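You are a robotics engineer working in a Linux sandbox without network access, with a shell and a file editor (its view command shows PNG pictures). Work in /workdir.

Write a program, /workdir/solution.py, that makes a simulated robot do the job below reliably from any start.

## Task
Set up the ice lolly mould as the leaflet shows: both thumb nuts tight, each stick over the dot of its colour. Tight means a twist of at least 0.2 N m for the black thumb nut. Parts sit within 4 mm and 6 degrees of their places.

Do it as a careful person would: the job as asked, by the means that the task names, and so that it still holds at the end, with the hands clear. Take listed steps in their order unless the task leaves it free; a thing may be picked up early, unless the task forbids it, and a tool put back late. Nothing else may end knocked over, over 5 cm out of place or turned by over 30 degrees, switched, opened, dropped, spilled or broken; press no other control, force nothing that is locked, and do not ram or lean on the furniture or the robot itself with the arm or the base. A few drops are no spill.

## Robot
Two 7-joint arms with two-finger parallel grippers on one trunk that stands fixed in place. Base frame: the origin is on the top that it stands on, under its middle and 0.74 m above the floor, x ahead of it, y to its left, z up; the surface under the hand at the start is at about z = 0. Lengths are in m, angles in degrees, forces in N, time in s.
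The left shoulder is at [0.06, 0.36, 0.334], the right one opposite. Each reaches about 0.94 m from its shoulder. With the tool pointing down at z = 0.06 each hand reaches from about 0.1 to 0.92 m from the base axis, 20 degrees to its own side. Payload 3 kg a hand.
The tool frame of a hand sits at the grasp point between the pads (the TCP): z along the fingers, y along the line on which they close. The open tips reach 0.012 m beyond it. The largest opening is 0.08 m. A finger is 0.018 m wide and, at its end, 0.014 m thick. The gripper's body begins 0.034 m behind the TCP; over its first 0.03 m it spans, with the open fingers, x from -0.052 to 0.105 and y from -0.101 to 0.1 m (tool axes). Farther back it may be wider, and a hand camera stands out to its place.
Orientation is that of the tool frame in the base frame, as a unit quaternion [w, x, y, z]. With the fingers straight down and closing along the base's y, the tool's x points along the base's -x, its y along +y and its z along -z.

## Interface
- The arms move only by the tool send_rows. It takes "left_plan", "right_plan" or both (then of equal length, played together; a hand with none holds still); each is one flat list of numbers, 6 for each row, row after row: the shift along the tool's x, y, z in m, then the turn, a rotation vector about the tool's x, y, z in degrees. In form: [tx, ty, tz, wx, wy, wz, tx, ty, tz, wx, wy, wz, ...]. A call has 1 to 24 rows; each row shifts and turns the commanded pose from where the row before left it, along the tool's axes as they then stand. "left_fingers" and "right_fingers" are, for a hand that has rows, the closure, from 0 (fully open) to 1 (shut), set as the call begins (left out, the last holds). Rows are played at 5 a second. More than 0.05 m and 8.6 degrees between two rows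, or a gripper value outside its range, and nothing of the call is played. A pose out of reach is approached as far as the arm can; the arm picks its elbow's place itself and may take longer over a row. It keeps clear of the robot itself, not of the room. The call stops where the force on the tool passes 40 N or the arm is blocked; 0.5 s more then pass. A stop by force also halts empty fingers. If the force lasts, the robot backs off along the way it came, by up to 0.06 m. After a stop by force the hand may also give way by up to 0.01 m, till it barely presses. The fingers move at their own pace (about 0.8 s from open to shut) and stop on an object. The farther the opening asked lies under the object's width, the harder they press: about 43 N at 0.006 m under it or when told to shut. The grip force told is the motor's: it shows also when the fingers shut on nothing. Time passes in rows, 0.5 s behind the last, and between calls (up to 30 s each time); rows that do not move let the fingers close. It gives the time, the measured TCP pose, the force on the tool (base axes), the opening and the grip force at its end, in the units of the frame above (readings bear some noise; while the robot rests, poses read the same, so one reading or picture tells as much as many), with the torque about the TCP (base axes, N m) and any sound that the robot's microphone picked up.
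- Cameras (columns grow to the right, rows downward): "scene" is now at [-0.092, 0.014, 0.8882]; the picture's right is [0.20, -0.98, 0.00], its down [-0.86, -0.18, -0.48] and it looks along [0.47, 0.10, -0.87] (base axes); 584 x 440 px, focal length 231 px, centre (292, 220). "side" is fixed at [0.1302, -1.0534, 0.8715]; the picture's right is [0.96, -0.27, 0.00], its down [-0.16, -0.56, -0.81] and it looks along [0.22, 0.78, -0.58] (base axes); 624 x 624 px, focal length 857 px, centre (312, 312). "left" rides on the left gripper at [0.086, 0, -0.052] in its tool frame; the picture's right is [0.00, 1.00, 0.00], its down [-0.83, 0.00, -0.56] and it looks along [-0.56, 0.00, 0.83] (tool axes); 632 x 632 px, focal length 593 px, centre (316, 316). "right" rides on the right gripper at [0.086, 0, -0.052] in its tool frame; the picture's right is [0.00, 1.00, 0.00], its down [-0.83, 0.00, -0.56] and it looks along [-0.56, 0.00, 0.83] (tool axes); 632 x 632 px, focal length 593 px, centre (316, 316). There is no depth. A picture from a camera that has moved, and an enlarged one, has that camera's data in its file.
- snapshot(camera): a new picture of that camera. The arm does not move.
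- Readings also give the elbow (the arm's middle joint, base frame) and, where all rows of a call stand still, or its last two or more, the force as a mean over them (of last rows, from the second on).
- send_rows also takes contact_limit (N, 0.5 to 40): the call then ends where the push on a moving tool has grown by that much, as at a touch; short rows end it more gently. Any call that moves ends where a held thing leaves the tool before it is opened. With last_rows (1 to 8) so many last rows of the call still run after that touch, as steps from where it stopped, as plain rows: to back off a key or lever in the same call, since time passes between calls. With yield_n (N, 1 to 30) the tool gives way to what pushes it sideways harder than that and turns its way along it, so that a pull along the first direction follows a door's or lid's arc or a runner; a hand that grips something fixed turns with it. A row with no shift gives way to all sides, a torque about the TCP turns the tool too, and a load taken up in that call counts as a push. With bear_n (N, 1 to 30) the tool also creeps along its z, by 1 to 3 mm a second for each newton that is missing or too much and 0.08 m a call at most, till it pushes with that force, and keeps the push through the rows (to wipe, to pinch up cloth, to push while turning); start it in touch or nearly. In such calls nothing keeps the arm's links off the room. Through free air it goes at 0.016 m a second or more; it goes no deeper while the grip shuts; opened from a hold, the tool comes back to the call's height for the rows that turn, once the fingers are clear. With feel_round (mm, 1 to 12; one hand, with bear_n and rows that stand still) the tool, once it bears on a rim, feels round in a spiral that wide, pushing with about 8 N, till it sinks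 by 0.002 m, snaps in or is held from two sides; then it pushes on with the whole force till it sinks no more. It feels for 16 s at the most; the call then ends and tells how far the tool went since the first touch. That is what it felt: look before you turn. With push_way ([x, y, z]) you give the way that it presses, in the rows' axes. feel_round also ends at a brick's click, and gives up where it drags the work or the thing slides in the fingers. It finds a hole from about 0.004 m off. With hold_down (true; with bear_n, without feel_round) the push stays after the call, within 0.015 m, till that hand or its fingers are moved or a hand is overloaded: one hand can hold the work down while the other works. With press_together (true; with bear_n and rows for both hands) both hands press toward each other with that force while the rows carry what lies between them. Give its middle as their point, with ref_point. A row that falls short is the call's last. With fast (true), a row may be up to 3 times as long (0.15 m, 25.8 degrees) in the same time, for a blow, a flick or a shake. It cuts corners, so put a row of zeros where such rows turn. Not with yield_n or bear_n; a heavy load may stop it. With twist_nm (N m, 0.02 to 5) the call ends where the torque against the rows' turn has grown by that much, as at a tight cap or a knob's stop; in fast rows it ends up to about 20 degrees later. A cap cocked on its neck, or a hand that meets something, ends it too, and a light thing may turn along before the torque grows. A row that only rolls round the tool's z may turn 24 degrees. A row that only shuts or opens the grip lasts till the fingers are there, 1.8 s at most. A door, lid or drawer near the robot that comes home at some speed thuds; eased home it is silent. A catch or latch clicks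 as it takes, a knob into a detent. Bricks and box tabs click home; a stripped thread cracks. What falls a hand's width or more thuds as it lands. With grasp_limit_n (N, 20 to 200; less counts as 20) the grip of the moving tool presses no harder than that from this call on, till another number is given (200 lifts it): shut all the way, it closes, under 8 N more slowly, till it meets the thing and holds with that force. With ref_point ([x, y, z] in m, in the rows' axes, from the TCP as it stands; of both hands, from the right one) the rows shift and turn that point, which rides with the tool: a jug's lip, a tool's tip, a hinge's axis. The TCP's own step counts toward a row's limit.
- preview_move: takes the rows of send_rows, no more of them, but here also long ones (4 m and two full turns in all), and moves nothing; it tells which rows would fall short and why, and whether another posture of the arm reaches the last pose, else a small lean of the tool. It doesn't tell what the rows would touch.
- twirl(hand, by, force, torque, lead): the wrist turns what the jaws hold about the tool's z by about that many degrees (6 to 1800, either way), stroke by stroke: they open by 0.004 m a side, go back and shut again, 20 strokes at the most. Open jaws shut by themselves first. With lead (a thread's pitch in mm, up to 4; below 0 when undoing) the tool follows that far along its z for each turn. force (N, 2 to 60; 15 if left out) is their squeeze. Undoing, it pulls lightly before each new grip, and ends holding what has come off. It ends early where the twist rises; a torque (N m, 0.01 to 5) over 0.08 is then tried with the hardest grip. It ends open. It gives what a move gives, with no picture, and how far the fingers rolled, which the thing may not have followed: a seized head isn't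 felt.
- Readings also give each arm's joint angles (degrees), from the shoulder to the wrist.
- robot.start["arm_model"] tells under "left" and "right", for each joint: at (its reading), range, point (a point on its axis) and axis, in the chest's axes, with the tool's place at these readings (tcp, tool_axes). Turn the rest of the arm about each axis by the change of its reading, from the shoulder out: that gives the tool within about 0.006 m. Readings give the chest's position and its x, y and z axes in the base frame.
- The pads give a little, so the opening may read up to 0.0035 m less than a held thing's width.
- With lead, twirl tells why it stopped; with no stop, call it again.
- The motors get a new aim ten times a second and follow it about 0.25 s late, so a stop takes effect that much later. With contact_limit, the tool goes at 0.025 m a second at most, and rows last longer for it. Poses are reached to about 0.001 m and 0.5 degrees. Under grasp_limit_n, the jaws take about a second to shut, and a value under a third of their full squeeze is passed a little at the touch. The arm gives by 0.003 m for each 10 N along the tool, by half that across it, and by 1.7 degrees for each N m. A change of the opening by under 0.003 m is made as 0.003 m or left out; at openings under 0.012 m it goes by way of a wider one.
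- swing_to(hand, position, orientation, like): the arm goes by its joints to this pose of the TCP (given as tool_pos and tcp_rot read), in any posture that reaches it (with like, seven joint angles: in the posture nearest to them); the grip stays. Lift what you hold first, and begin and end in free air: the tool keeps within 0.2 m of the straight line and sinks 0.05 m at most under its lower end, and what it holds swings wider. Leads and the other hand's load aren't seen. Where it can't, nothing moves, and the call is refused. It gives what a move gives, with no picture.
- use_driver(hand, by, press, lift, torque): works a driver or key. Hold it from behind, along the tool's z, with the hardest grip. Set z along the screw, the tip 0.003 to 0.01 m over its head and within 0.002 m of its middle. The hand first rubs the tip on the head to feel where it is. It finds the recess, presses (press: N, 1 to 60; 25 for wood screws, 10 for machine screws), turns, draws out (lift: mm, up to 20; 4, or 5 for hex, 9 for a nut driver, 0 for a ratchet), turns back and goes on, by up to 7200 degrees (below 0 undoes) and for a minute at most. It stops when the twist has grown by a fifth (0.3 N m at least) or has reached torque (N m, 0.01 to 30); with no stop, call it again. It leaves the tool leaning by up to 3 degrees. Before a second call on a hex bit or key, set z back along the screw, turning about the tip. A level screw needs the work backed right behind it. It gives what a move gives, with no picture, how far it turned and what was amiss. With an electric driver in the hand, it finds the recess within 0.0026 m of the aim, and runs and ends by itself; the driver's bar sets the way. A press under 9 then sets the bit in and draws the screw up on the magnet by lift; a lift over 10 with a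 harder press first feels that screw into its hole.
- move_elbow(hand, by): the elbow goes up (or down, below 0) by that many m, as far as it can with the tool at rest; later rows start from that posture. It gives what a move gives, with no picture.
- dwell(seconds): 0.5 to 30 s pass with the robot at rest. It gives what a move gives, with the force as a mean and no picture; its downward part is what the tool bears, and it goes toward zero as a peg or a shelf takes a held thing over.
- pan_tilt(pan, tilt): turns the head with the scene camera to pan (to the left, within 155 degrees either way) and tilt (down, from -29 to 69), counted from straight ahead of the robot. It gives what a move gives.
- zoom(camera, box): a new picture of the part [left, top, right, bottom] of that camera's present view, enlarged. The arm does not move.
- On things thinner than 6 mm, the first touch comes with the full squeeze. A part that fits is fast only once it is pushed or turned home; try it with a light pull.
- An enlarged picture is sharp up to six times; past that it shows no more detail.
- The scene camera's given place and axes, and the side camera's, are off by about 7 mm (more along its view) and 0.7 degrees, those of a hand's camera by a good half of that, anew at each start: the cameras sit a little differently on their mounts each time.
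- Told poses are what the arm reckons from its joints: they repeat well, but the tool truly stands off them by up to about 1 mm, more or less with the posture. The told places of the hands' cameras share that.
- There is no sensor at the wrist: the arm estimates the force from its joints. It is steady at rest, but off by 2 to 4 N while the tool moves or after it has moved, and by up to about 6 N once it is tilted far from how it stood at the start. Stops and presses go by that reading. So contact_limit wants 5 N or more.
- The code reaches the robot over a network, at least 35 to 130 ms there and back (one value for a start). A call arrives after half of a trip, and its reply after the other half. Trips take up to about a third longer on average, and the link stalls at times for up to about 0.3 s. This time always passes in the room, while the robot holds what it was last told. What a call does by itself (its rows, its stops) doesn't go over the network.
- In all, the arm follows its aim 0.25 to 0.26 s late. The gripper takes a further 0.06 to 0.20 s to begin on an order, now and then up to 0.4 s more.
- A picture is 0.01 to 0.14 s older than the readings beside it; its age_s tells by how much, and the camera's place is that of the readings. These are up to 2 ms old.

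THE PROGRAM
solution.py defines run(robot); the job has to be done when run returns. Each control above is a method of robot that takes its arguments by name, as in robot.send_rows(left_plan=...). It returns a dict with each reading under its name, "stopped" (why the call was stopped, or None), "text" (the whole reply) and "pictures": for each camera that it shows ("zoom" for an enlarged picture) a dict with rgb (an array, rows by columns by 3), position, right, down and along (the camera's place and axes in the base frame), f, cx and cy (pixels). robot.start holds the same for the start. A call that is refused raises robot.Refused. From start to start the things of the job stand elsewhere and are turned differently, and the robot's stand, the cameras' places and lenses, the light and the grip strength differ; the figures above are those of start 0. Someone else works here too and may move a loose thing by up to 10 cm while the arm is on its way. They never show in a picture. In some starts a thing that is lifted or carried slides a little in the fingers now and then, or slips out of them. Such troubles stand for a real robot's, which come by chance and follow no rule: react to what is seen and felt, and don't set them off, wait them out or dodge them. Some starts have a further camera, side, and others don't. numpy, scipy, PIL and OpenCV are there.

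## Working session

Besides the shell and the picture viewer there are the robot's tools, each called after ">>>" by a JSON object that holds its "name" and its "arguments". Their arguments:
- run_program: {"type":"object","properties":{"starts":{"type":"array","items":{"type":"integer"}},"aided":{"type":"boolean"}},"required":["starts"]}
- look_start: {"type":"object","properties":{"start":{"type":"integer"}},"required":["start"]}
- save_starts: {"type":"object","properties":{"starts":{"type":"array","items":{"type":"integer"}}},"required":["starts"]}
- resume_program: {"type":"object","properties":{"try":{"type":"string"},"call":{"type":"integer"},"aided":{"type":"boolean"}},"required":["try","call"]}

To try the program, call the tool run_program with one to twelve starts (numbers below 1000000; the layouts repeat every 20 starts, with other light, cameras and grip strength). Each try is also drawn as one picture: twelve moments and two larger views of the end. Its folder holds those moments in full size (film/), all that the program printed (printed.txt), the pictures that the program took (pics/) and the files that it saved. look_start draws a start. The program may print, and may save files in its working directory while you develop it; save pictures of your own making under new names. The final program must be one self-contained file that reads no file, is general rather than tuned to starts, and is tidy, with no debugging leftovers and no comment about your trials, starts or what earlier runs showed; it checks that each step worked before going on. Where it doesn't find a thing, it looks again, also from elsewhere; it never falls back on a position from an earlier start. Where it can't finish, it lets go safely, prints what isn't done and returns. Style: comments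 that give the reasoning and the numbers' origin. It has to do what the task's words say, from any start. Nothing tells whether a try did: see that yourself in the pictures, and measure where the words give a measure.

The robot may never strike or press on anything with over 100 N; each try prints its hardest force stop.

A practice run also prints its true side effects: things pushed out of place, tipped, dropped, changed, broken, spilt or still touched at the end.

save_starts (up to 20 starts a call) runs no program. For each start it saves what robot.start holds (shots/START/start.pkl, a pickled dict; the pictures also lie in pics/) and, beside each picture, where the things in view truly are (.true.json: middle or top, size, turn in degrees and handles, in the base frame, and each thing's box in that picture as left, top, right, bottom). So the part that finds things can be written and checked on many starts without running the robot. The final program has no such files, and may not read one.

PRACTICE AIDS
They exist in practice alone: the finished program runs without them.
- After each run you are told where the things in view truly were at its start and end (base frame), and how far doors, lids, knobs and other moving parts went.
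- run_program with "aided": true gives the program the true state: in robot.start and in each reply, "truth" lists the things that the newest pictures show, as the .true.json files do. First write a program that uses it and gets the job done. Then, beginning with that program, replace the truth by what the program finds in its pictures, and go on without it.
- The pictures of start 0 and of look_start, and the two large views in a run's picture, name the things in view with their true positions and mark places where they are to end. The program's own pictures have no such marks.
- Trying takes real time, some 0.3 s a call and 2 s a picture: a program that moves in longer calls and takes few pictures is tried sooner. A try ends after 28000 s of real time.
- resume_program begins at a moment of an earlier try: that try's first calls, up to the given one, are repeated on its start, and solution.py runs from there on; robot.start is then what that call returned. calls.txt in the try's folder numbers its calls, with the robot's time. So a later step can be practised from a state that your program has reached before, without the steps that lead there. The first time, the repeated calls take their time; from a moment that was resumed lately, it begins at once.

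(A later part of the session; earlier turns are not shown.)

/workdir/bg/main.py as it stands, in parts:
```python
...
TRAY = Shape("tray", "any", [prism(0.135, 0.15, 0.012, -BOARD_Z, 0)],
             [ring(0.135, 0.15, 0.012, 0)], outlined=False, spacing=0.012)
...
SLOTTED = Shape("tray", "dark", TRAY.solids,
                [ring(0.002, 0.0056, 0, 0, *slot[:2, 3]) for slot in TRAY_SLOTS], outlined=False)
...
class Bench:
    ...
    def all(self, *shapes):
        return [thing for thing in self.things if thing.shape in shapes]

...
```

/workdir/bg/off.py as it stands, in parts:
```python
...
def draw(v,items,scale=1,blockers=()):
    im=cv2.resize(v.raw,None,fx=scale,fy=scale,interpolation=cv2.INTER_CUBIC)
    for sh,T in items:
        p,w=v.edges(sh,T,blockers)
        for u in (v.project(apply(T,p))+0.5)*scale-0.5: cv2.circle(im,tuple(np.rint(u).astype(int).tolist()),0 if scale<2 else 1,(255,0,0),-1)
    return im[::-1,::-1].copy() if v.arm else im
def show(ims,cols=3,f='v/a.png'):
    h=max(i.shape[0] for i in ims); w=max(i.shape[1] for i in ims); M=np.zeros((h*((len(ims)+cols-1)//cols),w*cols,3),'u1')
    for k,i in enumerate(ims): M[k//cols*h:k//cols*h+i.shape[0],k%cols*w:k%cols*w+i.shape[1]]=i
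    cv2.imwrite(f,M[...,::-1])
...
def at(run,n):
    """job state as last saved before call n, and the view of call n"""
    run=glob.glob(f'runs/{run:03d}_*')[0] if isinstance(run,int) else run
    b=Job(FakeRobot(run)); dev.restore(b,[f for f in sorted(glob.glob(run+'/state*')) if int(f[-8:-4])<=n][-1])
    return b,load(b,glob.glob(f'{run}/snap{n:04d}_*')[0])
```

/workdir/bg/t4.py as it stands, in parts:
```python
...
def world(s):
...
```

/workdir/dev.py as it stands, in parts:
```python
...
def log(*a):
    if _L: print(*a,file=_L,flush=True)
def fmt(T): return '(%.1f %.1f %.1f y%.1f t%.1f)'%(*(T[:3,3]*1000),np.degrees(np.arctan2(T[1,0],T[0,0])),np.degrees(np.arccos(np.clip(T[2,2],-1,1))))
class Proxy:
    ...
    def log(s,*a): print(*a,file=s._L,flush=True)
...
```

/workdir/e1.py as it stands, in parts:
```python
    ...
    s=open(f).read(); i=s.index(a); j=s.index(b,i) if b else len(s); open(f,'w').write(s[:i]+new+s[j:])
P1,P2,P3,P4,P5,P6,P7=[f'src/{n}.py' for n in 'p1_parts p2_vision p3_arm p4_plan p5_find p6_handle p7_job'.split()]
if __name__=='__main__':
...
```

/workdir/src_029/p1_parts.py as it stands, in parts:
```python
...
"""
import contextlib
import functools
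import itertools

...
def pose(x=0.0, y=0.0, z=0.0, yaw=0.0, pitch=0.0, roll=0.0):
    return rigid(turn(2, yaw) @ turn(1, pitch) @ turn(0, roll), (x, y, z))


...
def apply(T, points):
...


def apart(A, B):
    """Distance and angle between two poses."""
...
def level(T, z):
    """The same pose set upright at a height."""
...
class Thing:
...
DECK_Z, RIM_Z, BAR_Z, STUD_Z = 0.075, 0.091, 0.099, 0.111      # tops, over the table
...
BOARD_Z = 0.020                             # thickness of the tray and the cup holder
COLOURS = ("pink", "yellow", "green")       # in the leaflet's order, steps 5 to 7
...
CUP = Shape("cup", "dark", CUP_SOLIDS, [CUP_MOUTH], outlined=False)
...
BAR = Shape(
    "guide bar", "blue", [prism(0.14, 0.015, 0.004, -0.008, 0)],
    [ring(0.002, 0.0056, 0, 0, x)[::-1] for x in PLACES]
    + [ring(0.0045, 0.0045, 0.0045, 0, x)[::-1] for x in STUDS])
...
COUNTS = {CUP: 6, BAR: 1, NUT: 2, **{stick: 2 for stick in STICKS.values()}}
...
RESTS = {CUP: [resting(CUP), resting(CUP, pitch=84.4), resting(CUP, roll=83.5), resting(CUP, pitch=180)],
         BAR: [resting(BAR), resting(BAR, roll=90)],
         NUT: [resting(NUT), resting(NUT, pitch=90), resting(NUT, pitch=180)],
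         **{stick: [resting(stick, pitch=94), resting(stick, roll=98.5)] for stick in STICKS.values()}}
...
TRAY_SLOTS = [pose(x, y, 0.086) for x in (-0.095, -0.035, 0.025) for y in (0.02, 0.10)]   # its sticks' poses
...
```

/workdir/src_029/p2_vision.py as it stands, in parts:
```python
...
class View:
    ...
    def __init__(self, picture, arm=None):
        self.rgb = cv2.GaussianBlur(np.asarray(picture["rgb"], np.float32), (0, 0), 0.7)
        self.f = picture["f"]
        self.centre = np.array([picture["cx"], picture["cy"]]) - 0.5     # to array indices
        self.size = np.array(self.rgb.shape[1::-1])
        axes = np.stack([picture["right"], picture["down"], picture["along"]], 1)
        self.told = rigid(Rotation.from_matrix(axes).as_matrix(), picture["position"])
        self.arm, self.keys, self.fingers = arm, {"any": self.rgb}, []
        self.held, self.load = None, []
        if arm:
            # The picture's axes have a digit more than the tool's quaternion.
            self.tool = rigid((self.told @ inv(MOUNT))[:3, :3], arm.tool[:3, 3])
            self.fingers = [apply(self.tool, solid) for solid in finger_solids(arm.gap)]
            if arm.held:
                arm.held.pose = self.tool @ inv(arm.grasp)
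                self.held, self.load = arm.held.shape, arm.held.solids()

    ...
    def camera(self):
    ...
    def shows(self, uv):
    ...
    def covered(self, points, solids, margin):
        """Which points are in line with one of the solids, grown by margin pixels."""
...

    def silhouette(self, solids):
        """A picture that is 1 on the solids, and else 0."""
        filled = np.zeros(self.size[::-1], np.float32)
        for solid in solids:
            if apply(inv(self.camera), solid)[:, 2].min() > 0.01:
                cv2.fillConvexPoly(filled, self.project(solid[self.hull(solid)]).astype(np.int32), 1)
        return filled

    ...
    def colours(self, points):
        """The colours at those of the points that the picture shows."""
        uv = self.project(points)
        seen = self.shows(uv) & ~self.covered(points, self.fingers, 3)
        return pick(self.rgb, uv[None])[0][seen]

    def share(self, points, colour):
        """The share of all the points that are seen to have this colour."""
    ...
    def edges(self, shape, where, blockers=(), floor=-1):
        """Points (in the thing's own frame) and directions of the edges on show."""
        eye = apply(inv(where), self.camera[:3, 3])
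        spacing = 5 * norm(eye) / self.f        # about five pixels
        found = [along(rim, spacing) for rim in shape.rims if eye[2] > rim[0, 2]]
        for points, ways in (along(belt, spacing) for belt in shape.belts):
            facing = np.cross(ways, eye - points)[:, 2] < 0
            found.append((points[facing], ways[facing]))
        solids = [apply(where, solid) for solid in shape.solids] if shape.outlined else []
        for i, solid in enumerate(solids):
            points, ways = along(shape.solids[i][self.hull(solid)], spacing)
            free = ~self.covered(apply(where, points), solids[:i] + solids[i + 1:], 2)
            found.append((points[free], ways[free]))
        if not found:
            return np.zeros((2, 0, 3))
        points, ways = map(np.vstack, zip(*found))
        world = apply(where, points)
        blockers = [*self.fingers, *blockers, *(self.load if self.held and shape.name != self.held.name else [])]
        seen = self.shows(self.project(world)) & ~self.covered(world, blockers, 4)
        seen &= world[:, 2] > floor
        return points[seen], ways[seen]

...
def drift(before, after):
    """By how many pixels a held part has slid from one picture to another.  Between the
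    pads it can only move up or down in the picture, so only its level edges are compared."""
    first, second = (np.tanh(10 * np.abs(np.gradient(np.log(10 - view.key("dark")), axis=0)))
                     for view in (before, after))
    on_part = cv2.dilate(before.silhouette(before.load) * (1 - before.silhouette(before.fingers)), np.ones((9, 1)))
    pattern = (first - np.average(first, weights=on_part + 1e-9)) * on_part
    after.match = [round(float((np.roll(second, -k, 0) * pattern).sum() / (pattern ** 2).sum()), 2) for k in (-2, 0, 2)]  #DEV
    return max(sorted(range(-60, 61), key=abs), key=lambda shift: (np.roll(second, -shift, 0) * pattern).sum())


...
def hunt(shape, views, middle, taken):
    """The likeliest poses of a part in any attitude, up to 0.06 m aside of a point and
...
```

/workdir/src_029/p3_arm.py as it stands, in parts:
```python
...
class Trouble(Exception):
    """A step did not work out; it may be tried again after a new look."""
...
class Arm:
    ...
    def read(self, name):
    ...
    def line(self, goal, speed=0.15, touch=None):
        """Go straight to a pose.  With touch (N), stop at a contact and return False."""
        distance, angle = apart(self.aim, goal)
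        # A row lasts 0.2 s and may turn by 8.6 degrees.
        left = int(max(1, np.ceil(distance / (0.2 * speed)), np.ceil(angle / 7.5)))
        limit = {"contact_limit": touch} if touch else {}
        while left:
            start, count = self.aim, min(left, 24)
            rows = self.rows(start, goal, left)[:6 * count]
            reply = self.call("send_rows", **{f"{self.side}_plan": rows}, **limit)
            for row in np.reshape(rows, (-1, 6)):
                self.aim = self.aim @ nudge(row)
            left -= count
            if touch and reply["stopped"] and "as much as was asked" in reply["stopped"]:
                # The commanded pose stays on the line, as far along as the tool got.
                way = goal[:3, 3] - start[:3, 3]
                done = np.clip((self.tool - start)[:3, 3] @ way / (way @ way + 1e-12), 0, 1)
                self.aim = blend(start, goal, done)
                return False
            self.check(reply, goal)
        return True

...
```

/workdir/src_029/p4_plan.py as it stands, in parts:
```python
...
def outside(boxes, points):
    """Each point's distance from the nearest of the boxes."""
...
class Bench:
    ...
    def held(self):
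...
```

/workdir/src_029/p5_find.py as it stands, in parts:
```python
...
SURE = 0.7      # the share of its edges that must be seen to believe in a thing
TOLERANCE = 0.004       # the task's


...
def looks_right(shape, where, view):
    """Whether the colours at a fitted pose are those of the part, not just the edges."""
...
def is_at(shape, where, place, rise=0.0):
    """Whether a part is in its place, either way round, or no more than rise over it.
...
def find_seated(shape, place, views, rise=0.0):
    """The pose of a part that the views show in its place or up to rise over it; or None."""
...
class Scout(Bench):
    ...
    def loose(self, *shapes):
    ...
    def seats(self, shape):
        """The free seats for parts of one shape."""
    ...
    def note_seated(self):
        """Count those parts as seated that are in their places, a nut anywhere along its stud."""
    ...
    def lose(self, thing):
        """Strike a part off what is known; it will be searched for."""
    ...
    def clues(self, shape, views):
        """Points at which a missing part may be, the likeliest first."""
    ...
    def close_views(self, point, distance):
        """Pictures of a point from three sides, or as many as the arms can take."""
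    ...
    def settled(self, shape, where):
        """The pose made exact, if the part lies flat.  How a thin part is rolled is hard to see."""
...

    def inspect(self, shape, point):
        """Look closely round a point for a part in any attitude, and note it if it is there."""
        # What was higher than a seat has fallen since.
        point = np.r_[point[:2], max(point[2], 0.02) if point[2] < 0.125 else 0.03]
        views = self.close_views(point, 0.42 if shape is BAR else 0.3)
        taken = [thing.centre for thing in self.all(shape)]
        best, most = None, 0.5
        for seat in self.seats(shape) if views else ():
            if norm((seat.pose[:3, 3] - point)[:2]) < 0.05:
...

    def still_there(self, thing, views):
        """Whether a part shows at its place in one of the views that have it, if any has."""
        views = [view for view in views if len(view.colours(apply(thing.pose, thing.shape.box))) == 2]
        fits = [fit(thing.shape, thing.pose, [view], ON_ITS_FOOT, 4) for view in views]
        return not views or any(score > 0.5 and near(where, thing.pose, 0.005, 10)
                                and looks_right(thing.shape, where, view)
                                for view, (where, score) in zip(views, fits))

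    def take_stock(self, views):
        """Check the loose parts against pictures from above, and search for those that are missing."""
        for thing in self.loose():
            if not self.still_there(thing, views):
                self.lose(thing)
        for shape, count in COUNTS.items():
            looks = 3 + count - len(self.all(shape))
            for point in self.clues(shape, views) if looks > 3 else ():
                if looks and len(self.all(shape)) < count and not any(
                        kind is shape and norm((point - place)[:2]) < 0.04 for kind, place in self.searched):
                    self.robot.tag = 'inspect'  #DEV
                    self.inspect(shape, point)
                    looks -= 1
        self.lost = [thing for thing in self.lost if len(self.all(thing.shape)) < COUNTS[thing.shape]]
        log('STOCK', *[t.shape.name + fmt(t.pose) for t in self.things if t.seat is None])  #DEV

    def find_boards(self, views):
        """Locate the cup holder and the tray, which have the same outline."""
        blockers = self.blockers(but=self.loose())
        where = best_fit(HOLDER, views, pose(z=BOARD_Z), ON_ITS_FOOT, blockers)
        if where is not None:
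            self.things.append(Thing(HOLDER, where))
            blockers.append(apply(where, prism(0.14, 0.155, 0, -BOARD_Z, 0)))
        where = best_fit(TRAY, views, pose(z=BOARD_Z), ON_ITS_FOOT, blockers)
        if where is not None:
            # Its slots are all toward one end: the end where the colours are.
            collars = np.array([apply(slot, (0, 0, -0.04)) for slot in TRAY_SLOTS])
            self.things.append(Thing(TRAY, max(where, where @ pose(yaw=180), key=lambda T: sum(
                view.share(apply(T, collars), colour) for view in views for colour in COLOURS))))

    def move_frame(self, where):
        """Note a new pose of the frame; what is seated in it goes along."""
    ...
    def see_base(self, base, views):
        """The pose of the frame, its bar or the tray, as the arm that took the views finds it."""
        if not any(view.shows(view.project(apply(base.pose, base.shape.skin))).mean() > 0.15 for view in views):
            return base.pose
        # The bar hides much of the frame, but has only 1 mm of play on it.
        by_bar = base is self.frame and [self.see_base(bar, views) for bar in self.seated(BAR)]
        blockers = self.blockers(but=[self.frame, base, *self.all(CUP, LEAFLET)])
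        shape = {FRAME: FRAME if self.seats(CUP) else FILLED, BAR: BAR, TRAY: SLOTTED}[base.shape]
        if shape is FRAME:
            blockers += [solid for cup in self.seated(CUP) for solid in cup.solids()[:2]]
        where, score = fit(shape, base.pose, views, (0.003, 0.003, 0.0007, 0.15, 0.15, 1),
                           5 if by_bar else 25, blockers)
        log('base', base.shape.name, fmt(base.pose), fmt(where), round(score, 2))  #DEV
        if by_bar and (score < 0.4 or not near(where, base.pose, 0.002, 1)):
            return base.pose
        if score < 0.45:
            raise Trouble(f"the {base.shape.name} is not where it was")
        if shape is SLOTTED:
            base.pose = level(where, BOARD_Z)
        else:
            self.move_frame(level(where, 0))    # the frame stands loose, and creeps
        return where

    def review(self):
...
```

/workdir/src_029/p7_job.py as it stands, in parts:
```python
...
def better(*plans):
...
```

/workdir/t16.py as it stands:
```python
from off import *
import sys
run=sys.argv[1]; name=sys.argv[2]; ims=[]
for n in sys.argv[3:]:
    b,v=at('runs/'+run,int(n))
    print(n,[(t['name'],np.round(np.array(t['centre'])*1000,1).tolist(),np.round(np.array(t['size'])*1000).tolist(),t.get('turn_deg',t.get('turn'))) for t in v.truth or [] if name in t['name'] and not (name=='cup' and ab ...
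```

```bash
cd /workdir && export OMP_NUM_THREADS=1; cat > t18.py <<'E'
"""t18 shape run:n ... : overlay of the logged state on snapshots"""
from off import *
import sys,os
ims=[]; S=int(os.environ.get('S',400))
for a in sys.argv[1:]:
    r,n=a.split(':'); b,v=at('runs/'+(r if '_' in r else '029_start'+r),int(n))
    im=cv2.resize(draw(v,[(t.shape,t.pose) for t in b.loose()]+[(SLOTTED,t.pose) for t in b.all(TRAY)]),(S,S),interpolation=cv2.INTER_AREA); cv2.putText(im,a,(2,14),0,.5,(255,0,0)); ims.append(im)
show(ims,int(os.environ.get('C',4)))
E
python3 t18.py 100:461 106:577 92:610 106:502; ./ln 029_start106 494 503 | grep -v "^#"; ./ln 029_start106 570 578 | cut -c1-120
```

```text
see yellow stick (341.3 -5.0 106.8 y-100.3 t1.1) (338.6 -4.7 106.7 y-97.9 t0.9) 0.49 True
TROUBLE the yellow stick is not where it was
#570 1045.3 rows l {'lim': 200 'fingers': 0.475} p[0.2697 0.8098 0.3958] F[-2.7 -0.3 -1.1] g0.0417/0.1 q[-66 -10 1 120 0
#571 1048.5 swing_to r  p[0.5146 -0.0748 0.35] F[-0.8 -1.6 0.2] g0.015/0.1 q[22 -4 6 121 13 61 0]
#572 1050.8 swing_to r  p[0.5563 -0.5043 0.3723] F[-1.3 -1.7 0.5] g0.015/0.0 q[-18 -7 0 120 6 67 0]
#573 1053.6 swing_to r  p[0.2706 -0.8092 0.3959] F[-1.3 0.0 -0.1] g0.015/0.1 q[-65 -10 0 120 0 72 0]
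#574 1056.3 swing_to l  p[0.5326 0.3866 0.2734] F[-1.9 2.0 -0.6] g0.0417/0.0 q[-6 -1 6 127 -9 68 -13]
#575 1058.9 swing_to l  p[0.2836 -0.0024 0.1673] F[-1.1 0.2 0.8] g0.0417/0.1 q[67 8 -2 134 -19 65 -24]
#576 1059.7 rows l  p[0.2838 -0.0023 0.1673] F[-1.1 0.9 0.6] g0.0417/0.0 q[67 8 -2 134 -19 65 -25]
see thumb nut (297.9 67.3 15.0 y93.4 t0.0) (298.1 67.0 15.0 y96.2 t0.0) 0.19 True
TROUBLE the thumb nut is not where it was
#578 1062.1 swing_to l  p[0.4472 0.3083 0.4589] F[-1.1 0.8 -1.2] g0.0417/0.1 q[19 -13 -1 114 -18 107 -29]
```

View /workdir/v/a.png

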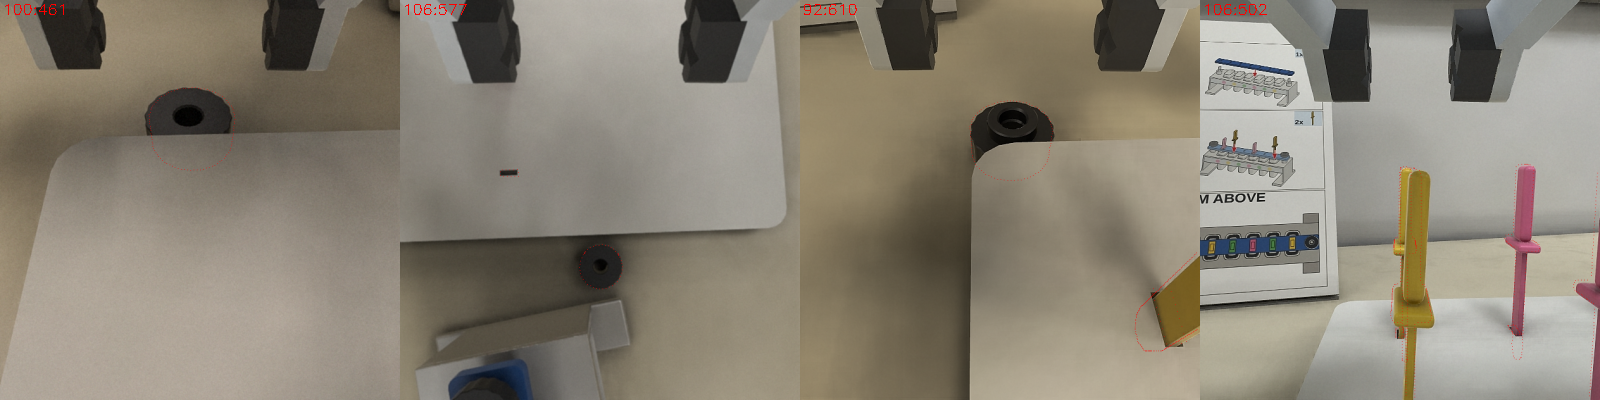

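```bash
cd /workdir && export OMP_NUM_THREADS=1; W=140 ./ln 029_start109 893 914 | grep -v "^#.*swing"| tail -22; echo; W=140 ./ln 029_start43 1004 1024 | grep -v "^#"; python3 t18.py 109:912 43:1023 43:870 109:823 2>&1 | tail -1;  ls runs/029_start109/snap08[0-3]*
```

```text
#894 1516.0 rows l  p[0.4277 0.0777 0.2275] F[1.3 0.8 1.0] g0.0189/0.0 q[42 -6 -3 143 -15 42 -92]
INSPECT yellow stick [390.  50.  20.] 3 (338.0 49.2 3.3 y73.3 t94.4) 0.89
TRAY yellow stick left 6.9 4.7 -45 (0.0 0.0 -26.0 y0.0 t0.0) (338.0 48.4 2.8 y1.4 t94.0)
#896 1523.0 rows l {'lim': 200 'fingers': 0.637} p[0.4277 0.0777 0.2275] F[1.3 0.7 1.1] g0.0288/0.0 q[42 -6 -3 143 -15 42 -92]
#898 1526.8 rows l  p[0.3484 0.0478 0.1656] F[1.8 1.4 1.0] g0.0288/0.1 q[123 -9 -66 156 -97 47 -39]
see yellow stick (338.0 48.4 2.8 y1.4 t94.0) (338.6 49.1 2.8 y0.4 t94.0) 1.0 True
#900 1528.5 rows l  p[0.3496 0.0486 0.0505] F[1.1 0.7 1.3] g0.0288/0.0 q[112 33 -53 146 -109 21 -4]
#901 1529.3 rows l  p[0.3494 0.0485 0.0511] F[1.2 0.8 1.1] g0.0288/0.1 q[112 32 -53 146 -109 21 -4]
see yellow stick (338.6 49.1 2.8 y0.3 t94.0) (338.1 48.8 3.3 y0.3 t94.0) 0.98 True
 both (338.1 48.9 3.2 y0.3 t94.0)
#903 1531.9 rows l {'contact_limit': 8} p[0.3486 0.0485 0.0156] F[1.4 1.1 1.6] g0.0288/0.0 q[107 39 -46 142 -112 21 3]
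#904 1533.1 rows l {'lim': 200 'fingers': 1.0} p[0.3486 0.0485 0.0157] F[1.4 1.0 1.7] g0.0121/28.9 q[107 39 -46 142 -112 21 3]
#905 1533.8 rows l  p[0.3486 0.0485 0.0157] F[1.4 1.1 1.6] g0.0121/29.1 q[107 39 -46 142 -112 21 3]
#907 1535.1 rows l  p[0.348 0.0486 0.0454] F[1.1 2.4 0.8] g0.0121/28.5 q[112 34 -52 145 -109 21 -3]
#908 1536.8 rows l  p[0.3477 0.0491 0.1656] F[0.8 1.3 -0.3] g0.0121/28.3 q[129 -14 -73 156 -99 52 -40]
#911 1543.6 rows l  p[0.3834 -0.2767 0.2412] F[1.5 0.3 -1.4] g0.0121/29.1 q[42 27 20 106 56 28 -94]
drift yellow stick 0 [0.54 0.7 0.59]
held yellow stick [ 0.1  0.2 -0.4] [ 0.2  0.3 -0.6] [0.98 0.96]
base tray (317.3 -431.2 20.6 y-106.5 t0.0) (317.3 -431.2 20.6 y-106.5 t0.0) 0.0
TROUBLE the tray is not where it was
#914 1545.4 rows l  p[0.384 -0.277 0.2765] F[1.4 -1.1 -3.2] g0.0121/28.5 q[42 24 20 106 53 31 -90]

INSPECT green stick [ 461. -334.   20.] 3 (475.5 -375.5 23.0 y134.6 t94.2) 1.0
STOCK leaflet(515.0 28.0 0.0 y-3.0 t0.0) frame(218.9 17.2 0.0 y16.4 t0.0) cup holder(343.4 331.6 20.6 y90.4 t0.0) tray(318.6 -272.5 21.1 y95
TRAY green stick right 4.2 5.3 -45 (0.0 0.0 -26.0 y0.0 t0.0) (475.6 -375.4 22.8 y109.3 t94.0)
see green stick (475.6 -375.4 22.8 y109.3 t94.0) (475.4 -375.3 22.5 y109.2 t94.0) 0.98 True
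see green stick (475.4 -375.3 22.8 y109.2 t94.0) (475.5 -375.9 22.7 y109.2 t94.0) 0.99 True
 both (475.6 -375.8 23.1 y109.2 t94.0)
drift green stick 0 [0.61 0.75 0.61]
held green stick [-0.1 -0.1 -0. ] [ 0.1  0.1 -0.1] [0.97 0.94]
base tray (318.6 -272.5 21.1 y95.8 t0.0) (318.6 -272.5 21.1 y95.8 t0.0) 0.0
TROUBLE the tray is not where it was
IndexError: list index out of range
runs/029_start109/snap0807_inspect.pkl
runs/029_start109/snap0810_inspect.pkl
runs/029_start109/snap0813_inspect.pkl
runs/029_start109/snap0817_stick.pkl
runs/029_start109/snap0820_stick.pkl
runs/029_start109/snap0824_stick.pkl
runs/029_start109/snap0834_review.pkl
runs/029_start109/snap0837_review.pkl
```

```bash
cd /workdir && export OMP_NUM_THREADS=1; python3 t18.py 109:912 43:1023 43:870 109:824 2>&1 | tail -1; W=120 ./ln 029_start109 821 830 | tail -12; grep -E "^see|TROUBLE" runs/029_start43/log.txt | grep -B2 "yellow stick is not"; tail -n 12 runs/029_start43/log.txt | cut -c1-150; grep -c "^TRAY" runs/029_*/log.txt | grep -v ":0"
```

```text
#821 1403.0 rows l {'contact_limit': 8} p[0.35 0.0497 0.0165] F[1.8 1.8 0.0] g0.0291/0.0 q[46 26 10 146 -116 49 -13]
#822 1404.0 rows l {'lim': 200 'fingers': 1.0} p[0.35 0.0497 0.0165] F[1.8 1.8 0.1] g0.0121/28.9 q[46 26 10 146 -116 49 
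#823 1404.8 rows l  p[0.35 0.0497 0.0165] F[1.8 1.8 0.1] g0.0121/28.7 q[46 26 10 146 -116 49 -13]
#825 1406.0 rows l  p[0.3502 0.0498 0.0462] F[0.2 1.3 -0.6] g0.0121/29.1 q[45 20 11 149 -113 46 -17]
#826 1407.6 rows l  p[0.3498 0.0495 0.1666] F[1.7 0.7 0.5] g0.0121/28.8 q[44 -4 12 156 -95 39 -38]
#827 1410.2 swing_to l  p[0.4261 0.0016 0.1685] F[-0.6 2.3 0.0] g0.0121/28.3 q[42 8 4 136 -20 35 -83]
INJECT s (426.1 1.6 168.5 y34.3 t168.6)
#828 1411.2 rows l {'lim': 200 'fingers': 0.699} p[0.4261 0.0016 0.1684] F[-0.5 2.2 -0.1] g0.0242/0.1 q[42 8 4 136 -20 3
#829 1412.4 rows l {'lim': 200 'fingers': 1.0} p[0.4261 0.0016 0.1684] F[-0.4 2.3 -0.1] g0.0/21.7 q[42 8 4 136 -20 35 -8
TROUBLE the yellow stick slipped out of the fingers
#830 1413.4 rows l {'lim': 200 'fingers': 0.887} p[0.4261 0.0016 0.1684] F[-0.5 2.2 -0.2] g0.0099/0.0 q[42 8 4 136 -20 3
see yellow stick (411.0 -450.9 2.8 y-0.3 t94.0) (411.1 -450.7 2.9 y-0.3 t94.0) 0.99 True
see yellow stick (334.6 -111.3 9.5 y-33.5 t86.6) (334.6 -111.3 9.5 y-33.5 t86.6) 0.0 False
TROUBLE the yellow stick is not where it was
held green stick [0.1 0.  1.5] [-0.1 -4.6 -0.2] [0.97 0.9 ]
base tray (318.6 -272.5 21.1 y95.8 t0.0) (318.6 -272.5 21.1 y95.8 t0.0) 0.0
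TROUBLE the tray is not where it was
  #1127 2103.8 (3171) send_rows r  p[0.2831, -0.1192, 0.2757] F[0.3, -1.9, 0.6] g0.0122/25.3 q[103, -14, -40, 140, -29, 94, -199]
DETOUR green stick right 0 5.7 -45 False (0.0 0.0 -26.0 y0.0 t0.0) (284.0 -130.7 249.5 y-84.6 t14.5) (555.9 -325.4 2.8 y30.0 t94.0)
  #1128 2112.7 (3182) swing_to r  p[0.4454, -0.3893, 0.1656] F[-0.8, 1.5, -1.9] g0.0122/25.2 q[-10, -11, 2, 164, 115, 32, 34]
  #1129 2113.4 (3183) send_rows r  p[0.4454, -0.3893, 0.1656] F[-0.9, 1.4, -2.0] g0.0122/24.7 q[-10, -11, 2, 164, 115, 32, 34]
  #1130 snapshot {'camera': 'right'}
DRIFT green stick -6 [0.28, 0.26, 0.24]
held green stick [ 0.3 -0.  -0.1] [-0.  -0.1  0.1] [1. 1.]
  #1131 2115.9 (3187) send_rows r  p[0.5609, -0.3242, 0.0339] F[-1.2, 2.7, 2.7] g0.0122/24.4 q[-11, 29, 6, 141, 142, 53, 5] !! stopped in row 7 (right
  #1132 2116.7 (3188) swing_to l  p[0.2366, 0.8443, 0.3177] F[-0.1, 0.0, -0.6] g0.0099/0.1 q[30, -16, -95, 116, -16, 76, 1]
runs/029_start109/log.txt:8
runs/029_start43/log.txt:7
```

View /workdir/v/a.png

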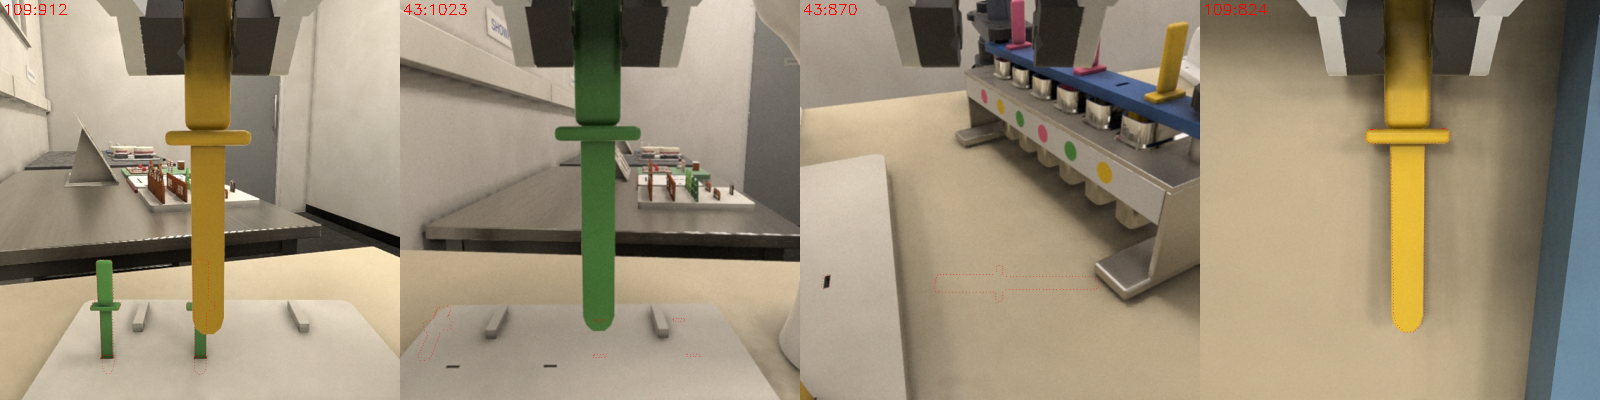

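```bash
cd /workdir && export OMP_NUM_THREADS=1; grep "#1131" runs/029_start43/log.txt | cut -c120-420; grep -E "^(INSPECT|see cup.*False|TROUBLE|PLAN|DETOUR|PUSH)|snapshot" runs/029_start107/log.txt | awk '/snapshot/{n=$1;next}{print n,$0}' | cut -c1-125 | sed -n '4,18p';  grep STOCK runs/029_start107/log.txt | tail -1 | cut -c1-200; grep -E "^(INSPECT|TROUBLE|PLAN|DETOUR|PUSH)|snapshot" runs/029_start92/log.txt | awk '/snapshot/{n=$1;next}{print n,$0}' | cut -c1-135 | tail -n 24; grep -o " tray([^)]*)" runs/029_start92/log.txt | uniq
```

```text
, 5] !! stopped in row 7 (right hand): the force on the tool passed its limit at 40 N (the readings are from after the stop); the commanded pose is now the measured one
#132 PLAN cup left 0.3 0.0 0 0 4 (0.0 0.0 -11.0 y0.0 t0.0) (468.0 522.1 81.9 y36.8 t0.0)
#158 PLAN cup right 0.3 0.0 0 0 1 (0.0 0.0 -11.0 y0.0 t0.0) (160.1 47.0 81.9 y155.7 t0.0)
#172 TROUBLE the cup slipped out of the fingers
#212 INSPECT cup [274. -31.  30.] 3 (314.9 61.6 45.4 y179.1 t91.2) 0.53
#212 PLAN cup right 0.7 0.7 10 0 5 (0.0 0.0 -11.0 y0.0 t0.0) (149.5 146.8 81.8 y3.2 t0.0)
#242 TROUBLE no hand gets at the cup
#264 TROUBLE no hand gets at the cup
#295 INSPECT cup [315.  21.  46.] 3 (300.1 12.6 88.8 y144.4 t91.9) 0.57
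#295 DETOUR cup left 2.7 3.1 -40 True (0.0 0.0 -11.0 y0.0 t0.0) (300.1 12.6 88.8 y144.4 t91.9) (390.0 0.0 82.0 y-120.0 t0.0)
#305 TROUBLE the cup is not where it was
#337 INSPECT cup [302.  54.  89.] 3 (309.5 10.3 42.0 y-21.2 t69.7) 0.6
#337 TROUBLE no hand gets at the cup
#359 TROUBLE no hand gets at the cup
#381 TROUBLE no hand gets at the cup
#403 TROUBLE no hand gets at the cup
STOCK leaflet(529.0 24.0 0.0 y0.0 t0.0) frame(296.8 0.1 0.0 y86.6 t0.0) guide bar(351.8 -390.9 37.9 y0.7 t0.0) thumb nut(265.6 -301.6 34.9 y119.9 t0.0) thumb nut(264.8 -221.6 35.0 y-150.2 t0.0) pink s
#646 INSPECT thumb nut [439. -20.  20.] 3 (438.7 -19.6 0.4 y47.0 t173.1) 0.58
#646 DETOUR thumb nut right 2.0 2.0 0 True (0.0 0.0 -2.0 y-150.0 t180.0) (439.4 -19.1 0.0 y47.0 t180.0) (450.0 -50.0 0.0 y0.0 t180.0)
#650 TROUBLE the thumb nut is not where it was
#682 INSPECT thumb nut [439. -19.  20.] 3 (438.8 -19.4 -0.1 y48.5 t174.1) 0.6
#682 DETOUR thumb nut right 2.0 2.0 0 True (0.0 0.0 -2.0 y-150.0 t180.0) (439.5 -19.1 0.0 y48.5 t180.0) (450.0 -50.0 0.0 y0.0 t180.0)
#686 TROUBLE the thumb nut is not where it was
#718 INSPECT thumb nut [440. -19.  20.] 3 (439.6 -18.9 0.7 y145.9 t175.9) 0.65
#718 DETOUR thumb nut right 2.0 2.3 0 True (0.0 0.0 -2.0 y-30.0 t180.0) (439.2 -19.3 0.0 y145.9 t180.0) (150.0 70.0 0.0 y-180.0 t180.0)
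#725 TROUBLE the thumb nut is not where it was
#763 INSPECT thumb nut [440. -19.  20.] 3 (440.9 -17.7 1.2 y-115.9 t157.5) 0.58
#763 PUSH thumb nut left False True [  74. -128.    0.] (417.5 16.5 14.0 y-0.0 t180.0)
#787 INSPECT thumb nut [ 513. -148.   20.] 3 False 0.5
#787 TROUBLE no loose thumb nut was found
#818 INSPECT thumb nut [496. -62.  20.] 3 (496.7 -62.2 0.3 y-1.8 t177.9) 0.97
#827 INSPECT pink stick [ 376. -137.   20.] 3 (370.3 -155.9 106.2 y-109.0 t3.7) 0.72
#841 INSPECT pink stick [ 292. -109.   20.] 3 (293.9 -130.8 106.0 y-108.5 t3.8) 0.81
#853 INSPECT yellow stick [ 396. -121.   20.] 3 (389.4 -99.1 106.2 y-109.5 t3.6) 0.76
#865 INSPECT yellow stick [314. -93.  20.] 3 (313.0 -73.9 105.8 y-108.9 t3.7) 0.81
#876 INSPECT green stick [ 354. -225.   20.] 3 (351.3 -212.9 105.9 y-109.6 t3.6) 0.79
#892 INSPECT green stick [ 271. -197.   20.] 3 (274.5 -187.6 106.1 y-108.1 t3.7) 0.83
#892 DETOUR thumb nut right 3.9 3.6 50 True (0.0 0.0 -2.0 y75.0 t180.0) (496.6 -62.0 0.0 y-1.8 t180.0) (540.0 -219.3 12.9 y176.0 t105.0
#927 INSPECT thumb nut [ 540. -227.   20.] 3 (539.1 -222.6 13.9 y161.6 t88.4) 0.81
#927 PLAN thumb nut left 4.2 3.3 -50 0 1 (0.0 0.0 -11.0 y0.0 t0.0) (539.1 -222.6 13.4 y88.3 t90.0)
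#941 TROUBLE the thumb nut slipped out of the fingers
 tray(258.6 -117.8 21.3 y-98.1 t0.0)
 tray(258.4 -117.8 21.5 y-98.1 t0.0)
 tray(258.6 -118.2 21.3 y-98.1 t0.0)
 tray(258.5 -117.7 21.3 y-98.1 t0.0)
 tray(257.5 -118.3 21.8 y-98.1 t0.0)
 tray(258.7 -118.0 21.2 y-98.1 t0.0)
 tray(258.7 -117.9 21.5 y-98.1 t0.0)
 tray(265.7 -152.0 21.3 y-108.5 t0.0)
```

```bash
cd /workdir && export OMP_NUM_THREADS=1; ls runs/029_start107/snap0{18,19,20,21}* | cut -d/ -f3 | tr '\n' ' '; S=380 python3 t18.py $(ls runs/029_start107/snap0{19,20,21}* | sed 's/.*snap0/107:/; s/_.*//' | head -8); grep INJECT runs/029_start107/log.txt;  python3 t16.py 029_start107 cup 200
```

```text
snap0183_review.pkl snap0186_review.pkl snap0189_review.pkl snap0194_review.pkl snap0197_review.pkl snap0200_review.pkl snap0206_inspect.pkl snap0209_inspect.pkl snap0212_inspect.pkl INJECT c (273.3 -31.9 233.1 y-80.3 t179.7)
200 [('lolly mould cup', [150.0, 147.0, 41.0], [29.0, 51.0, 82.0], None), ('lolly mould cup', [169.0, -168.0, 41.0], [29.0, 51.0, 82.0], None)]
```

View /workdir/v/a.png

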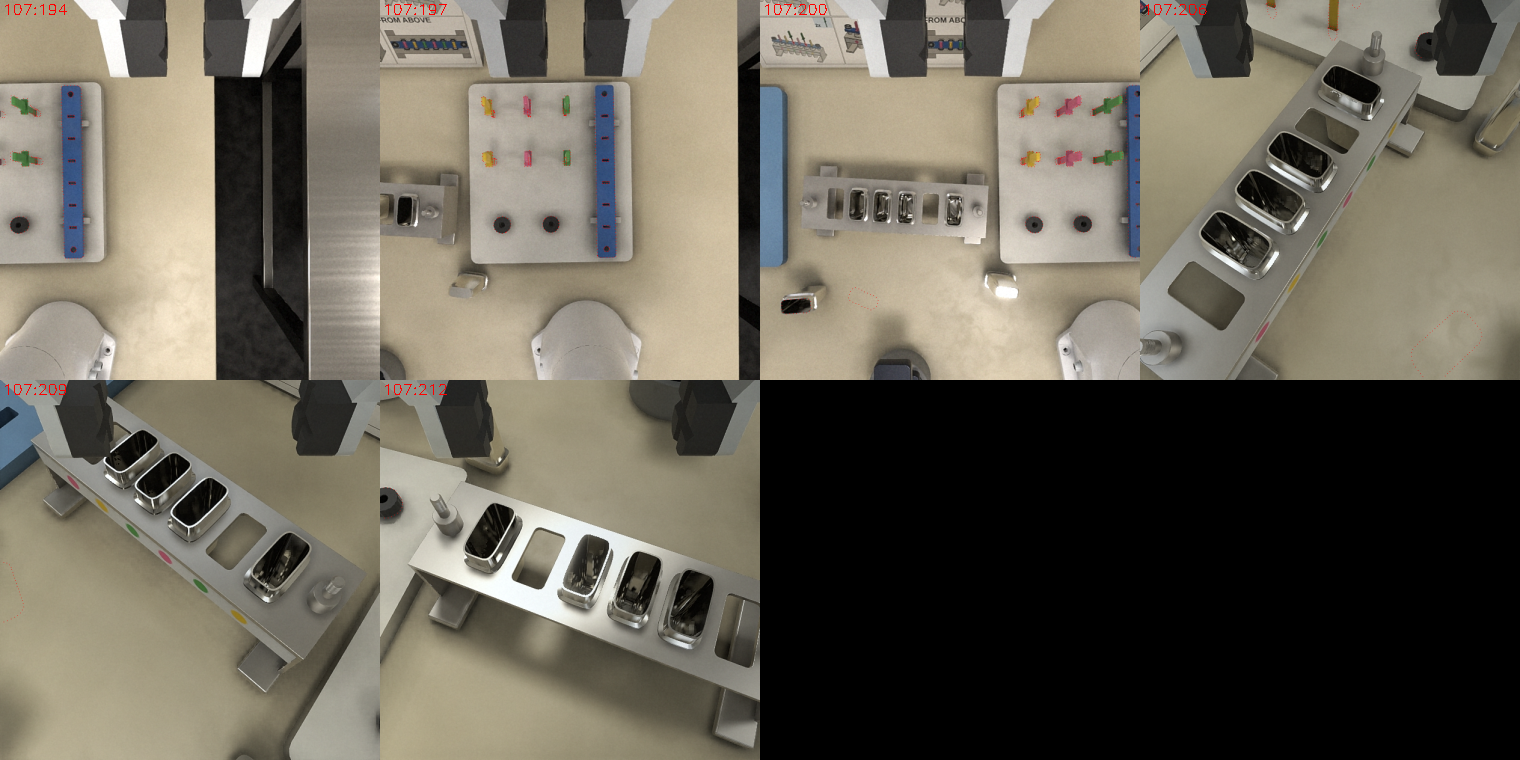

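```bash
cd /workdir && export OMP_NUM_THREADS=1; sed -n 1,32p src/p1_parts.py; cat > e2.py <<'E'
def sub(f,a,b):
    s=open(f).read(); assert s.count(a)==1,(f,a,s.count(a)); open(f,'w').write(s.replace(a,b))
def cut(f,a,b,new):
    s=open(f).read(); assert s.count(a)==1,(f,a,s.count(a)); i=s.index(a); j=s.index(b,i); open(f,'w').write(s[:i]+new+s[j:])
P1,P2,P3,P4,P5,P6,P7=['src/'+n+'.py' for n in 'p1_parts p2_vision p3_arm p4_plan p5_find p6_handle p7_job'.split()]
E
cp e2.py ed.py; cat > e2.py <<'E'
from ed import *
sub(P1,"import contextlib\n","import contextlib\nimport copy\n")
# --- screens
sub(P2,"        self.held, self.load = None, []\n","        self.held, self.load, self.screens = None, [], []\n")
sub(P2,'''    def silhouette(self, solids):''','''    def behind(self, things):
        """The same picture, for a look at what these things may stand in front of."""
        view = copy.copy(self)
        view.screens = things
        return view

    def hidden(self, points):
        """Which points lie in or behind those things, taken as boxes less 0.002 m all round."""
        hit, eye = np.zeros(len(points), bool), self.camera[:3, 3]
        for thing in self.screens:
            start, ends = apply(inv(thing.pose), eye), apply(inv(thing.pose), points)
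            for solid in thing.shape.solids:
                half = (np.ptp(solid, axis=0) / 2 - 0.002).clip(0)
                walls = (solid.min(0) + solid.max(0)) / 2 + np.array([[-half], [half]])
                crossings = (walls - start) / (ends - start + 1e-12)
                hit |= crossings.min(0).max(1).clip(0) < crossings.max(0).min(1).clip(max=1)
        return hit

    def silhouette(self, solids):''')
sub(P2,"        seen = self.shows(uv) & ~self.covered(points, self.fingers, 3)\n","        seen = self.shows(uv) & ~self.covered(points, self.fingers, 3) & ~self.hidden(points)\n")
sub(P2,"        seen &= world[:, 2] > floor\n","        seen &= (world[:, 2] > floor) & ~self.hidden(world)\n")
sub(P2,"/ (pattern ** 2).sum()), 2)","/ ((pattern ** 2).sum() + 1e-9)), 2)")
# --- arm
sub(P3,'''            if touch and reply["stopped"] and "as much as was asked" in reply["stopped"]:''','''            if touch and "the force on the tool" in (reply["stopped"] or ""):''')
# --- find
cut(P5,"    def inspect(self, shape, point):","    def still_there(",'''    def screened(self, views, point, but=None):
        """The views, with the things near a point as what may hide a part there."""
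        things = [thing for thing in self.things if thing is not but and thing not in self.held()
                  and outside(thing.shape.box[None], apply(inv(thing.pose), [point]))[0] < 0.12]
        return [view.behind(things) for view in views]

    def weigh(self, shape, guess, views):
        """Fit a part in any attitude; returns how likely the result is, and its pose."""
        where, score = fit(shape, fit(shape, guess, views, ANYHOW, 8)[0], views, ANYHOW, 4)
        if (not any(looks_right(shape, where, view) for view in views)
                or any(norm(apply(where, shape.middle) - thing.centre) < 0.012 for thing in self.all(shape))):
            return 0, where
        # It must rest on something.  That alone tells an upturned nut from an upright one.
        lowest = apply(where, shape.corners)[:, 2].min()
        score -= min(0.1, 20 * np.abs(lowest - np.array([0, BOARD_Z, DECK_Z, RIM_Z, BAR_Z])).min())
        # Mirror images on a cup pass for its outline at other rolls, but it seldom stays on a corner.
        if shape is CUP:
            score -= 0.12 * min(norm(np.abs(where[2, :3]) - np.abs(rest[2, :3])) for rest in RESTS[CUP])
        # The less of it shows, the easier a match comes by chance.
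        return score - 0.5 * np.mean([view.hidden(apply(where, shape.skin)) for view in views]) ** 2, where

    def inspect(self, shape, point):
        """Look closely round a point for a part; returns how likely the best match is, and its pose."""
        # What was higher than a seat has fallen since.
        point = np.r_[point[:2], max(point[2], 0.02) if point[2] < 0.125 else 0.03]
        views = self.close_views(point, 0.42 if shape is BAR else 0.3)
        best = 0, None
        for seat in self.seats(shape) if views else ():
            if norm((seat.pose[:3, 3] - point)[:2]) < 0.05:
                with contextlib.suppress(Trouble):
                    self.see_base(seat.base, views)
                where = find_seated(shape, seat.pose, views, seat.deep)
                if is_at(shape, where, seat.pose, seat.deep + 0.004) and any(
                        looks_right(shape, where, view) for view in views):
                    best = 1, where
        if len(views) > 1 and not best[0]:
            screened, taken = self.screened(views, point), [thing.centre for thing in self.all(shape)]
            for z in sorted((0.02, 0.055, 0.09, 0.125), key=lambda z: abs(z - point[2])):
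                for guess in hunt(shape, views, np.r_[point[:2], z], taken) if best[0] < 0.75 else ():
                    best = max(best, self.weigh(shape, guess, screened), key=FIRST)
            for guess in [best[1] @ pose(yaw=roll) for roll in range(20, 180, 20) if best[0] > 0.4]:
                best = max(best, self.weigh(shape, guess, screened), key=FIRST)
        log('INSPECT', shape.name, (1000 * point).round(), len(views), best[0] and fmt(best[1]), round(best[0], 2))  #DEV
        return best

    def note(self, shape, score, where):
        """Add a part to what is known, if at least half of it matched."""
        if score > 0.5:
            self.things.append(Thing(shape, self.settled(shape, where)))
            self.note_seated()

    def find_again(self, thing):
        """Look closely where a part has got to."""
        self.lose(thing)
        self.robot.tag = 'inspect'  #DEV
        self.note(thing.shape, *self.inspect(thing.shape, thing.centre))

    def search(self, shape, views):
        """Follow up the best clues to missing parts.  A doubtful match counts only if there is no better."""
        missing, doubtful = COUNTS[shape] - len(self.all(shape)), []
        for point in self.clues(shape, views) if missing > 0 else ():
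            if missing and len(doubtful) < 4 and not any(
                    kind is shape and norm((point - place)[:2]) < 0.04 for kind, place in self.searched):
                self.robot.tag = 'inspect'  #DEV
                match = self.inspect(shape, point)
                if match[0] > 0.63:
                    self.note(shape, *match)
                    missing -= 1
                else:
                    self.searched.append((shape, point))
                    doubtful.append(match)
        if missing and doubtful:
            self.note(shape, *max(doubtful, key=FIRST))

''')
cut(P5,"        for shape, count in COUNTS.items():\n            looks = 3","        self.lost = [thing for thing in self.lost",'''        for shape in COUNTS:
            self.search(shape, views)
''')
sub(P5,"TOLERANCE = 0.004       # the task's\n","TOLERANCE = 0.004       # the task's\n")
sub(P5,'''        if where is not None:
            # Its slots are all toward one end: the end where the colours are.
            collars = np.array([apply(slot, (0, 0, -0.04)) for slot in TRAY_SLOTS])
            self.things.append(Thing(TRAY, max(where, where @ pose(yaw=180), key=lambda T: sum(
                view.share(apply(T, collars), colour) for view in views for colour in COLOURS))))
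''','''        if where is not None:
            # Its slots are all toward one end: the end where they were, or where the colours are.
            collars = np.array([apply(slot, (0, 0, -0.04)) for slot in TRAY_SLOTS])
            self.things.append(Thing(TRAY, max(where, where @ pose(yaw=180), key=lambda T: (
                [-apart(T, tray.pose)[1] for tray in self.all(TRAY)],
                sum(view.share(apply(T, collars), colour) for view in views for colour in COLOURS)))))
''')
sub(P5,'''        if score < 0.45:
            raise Trouble(f"the {base.shape.name} is not where it was")
        if shape is SLOTTED:
            base.pose = level(where, BOARD_Z)
        else:
            self.move_frame(level(where, 0))    # the frame stands loose, and creeps
        return where
''','''        if shape is SLOTTED:        # its slots may come into view only as the hand comes down
            base.pose = level(where, BOARD_Z) if score > 0.45 else base.pose
            return where if score > 0.45 else base.pose
        if score < 0.45:
            raise Trouble(f"the {base.shape.name} is not where it was")
        self.move_frame(level(where, 0))        # the frame stands loose, and creeps
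        return where
''')
E
python3 e2.py; grep -n "lambda entry: entry\[0\])\|lambda plan: plan\[0\]\|lambda entry: -entry\[0\]" src/*.py | wc -l
```

```text
"""Set up the ice lolly mould: cups, guide bar, thumb nuts, then the sticks.

There is no depth picture, so every thing is located by fitting the edges of its
known shape to the pictures.  The fits are under a millimetre wide, less than the
error of the arm and of the cameras' mounts; a part is therefore measured in the
hand, in the same picture as the place where it goes, before it is lowered.
Lengths are in m, angles in degrees, poses are 4 x 4 matrices in the base frame.
"""
import contextlib
import functools
import itertools

import cv2
import numpy as np
from numpy.linalg import inv, norm
from scipy.optimize import linear_sum_assignment
from scipy.spatial.distance import cdist
from scipy.spatial.transform import Rotation
from dev import log, fmt, save  #DEV


# ---------------------------------------------------------------- geometry

def turn(axis, degrees):
    """Rotation matrices about axis 0, 1 or 2, one for each angle given."""
    a = np.radians(np.asarray(degrees, float))
    i, j = (axis + 1) % 3, (axis + 2) % 3
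    R = np.zeros(a.shape + (3, 3))
    R[..., axis, axis] = 1
    R[..., i, i] = R[..., j, j] = np.cos(a)
    R[..., j, i], R[..., i, j] = np.sin(a), -np.sin(a)
    return R
5
```

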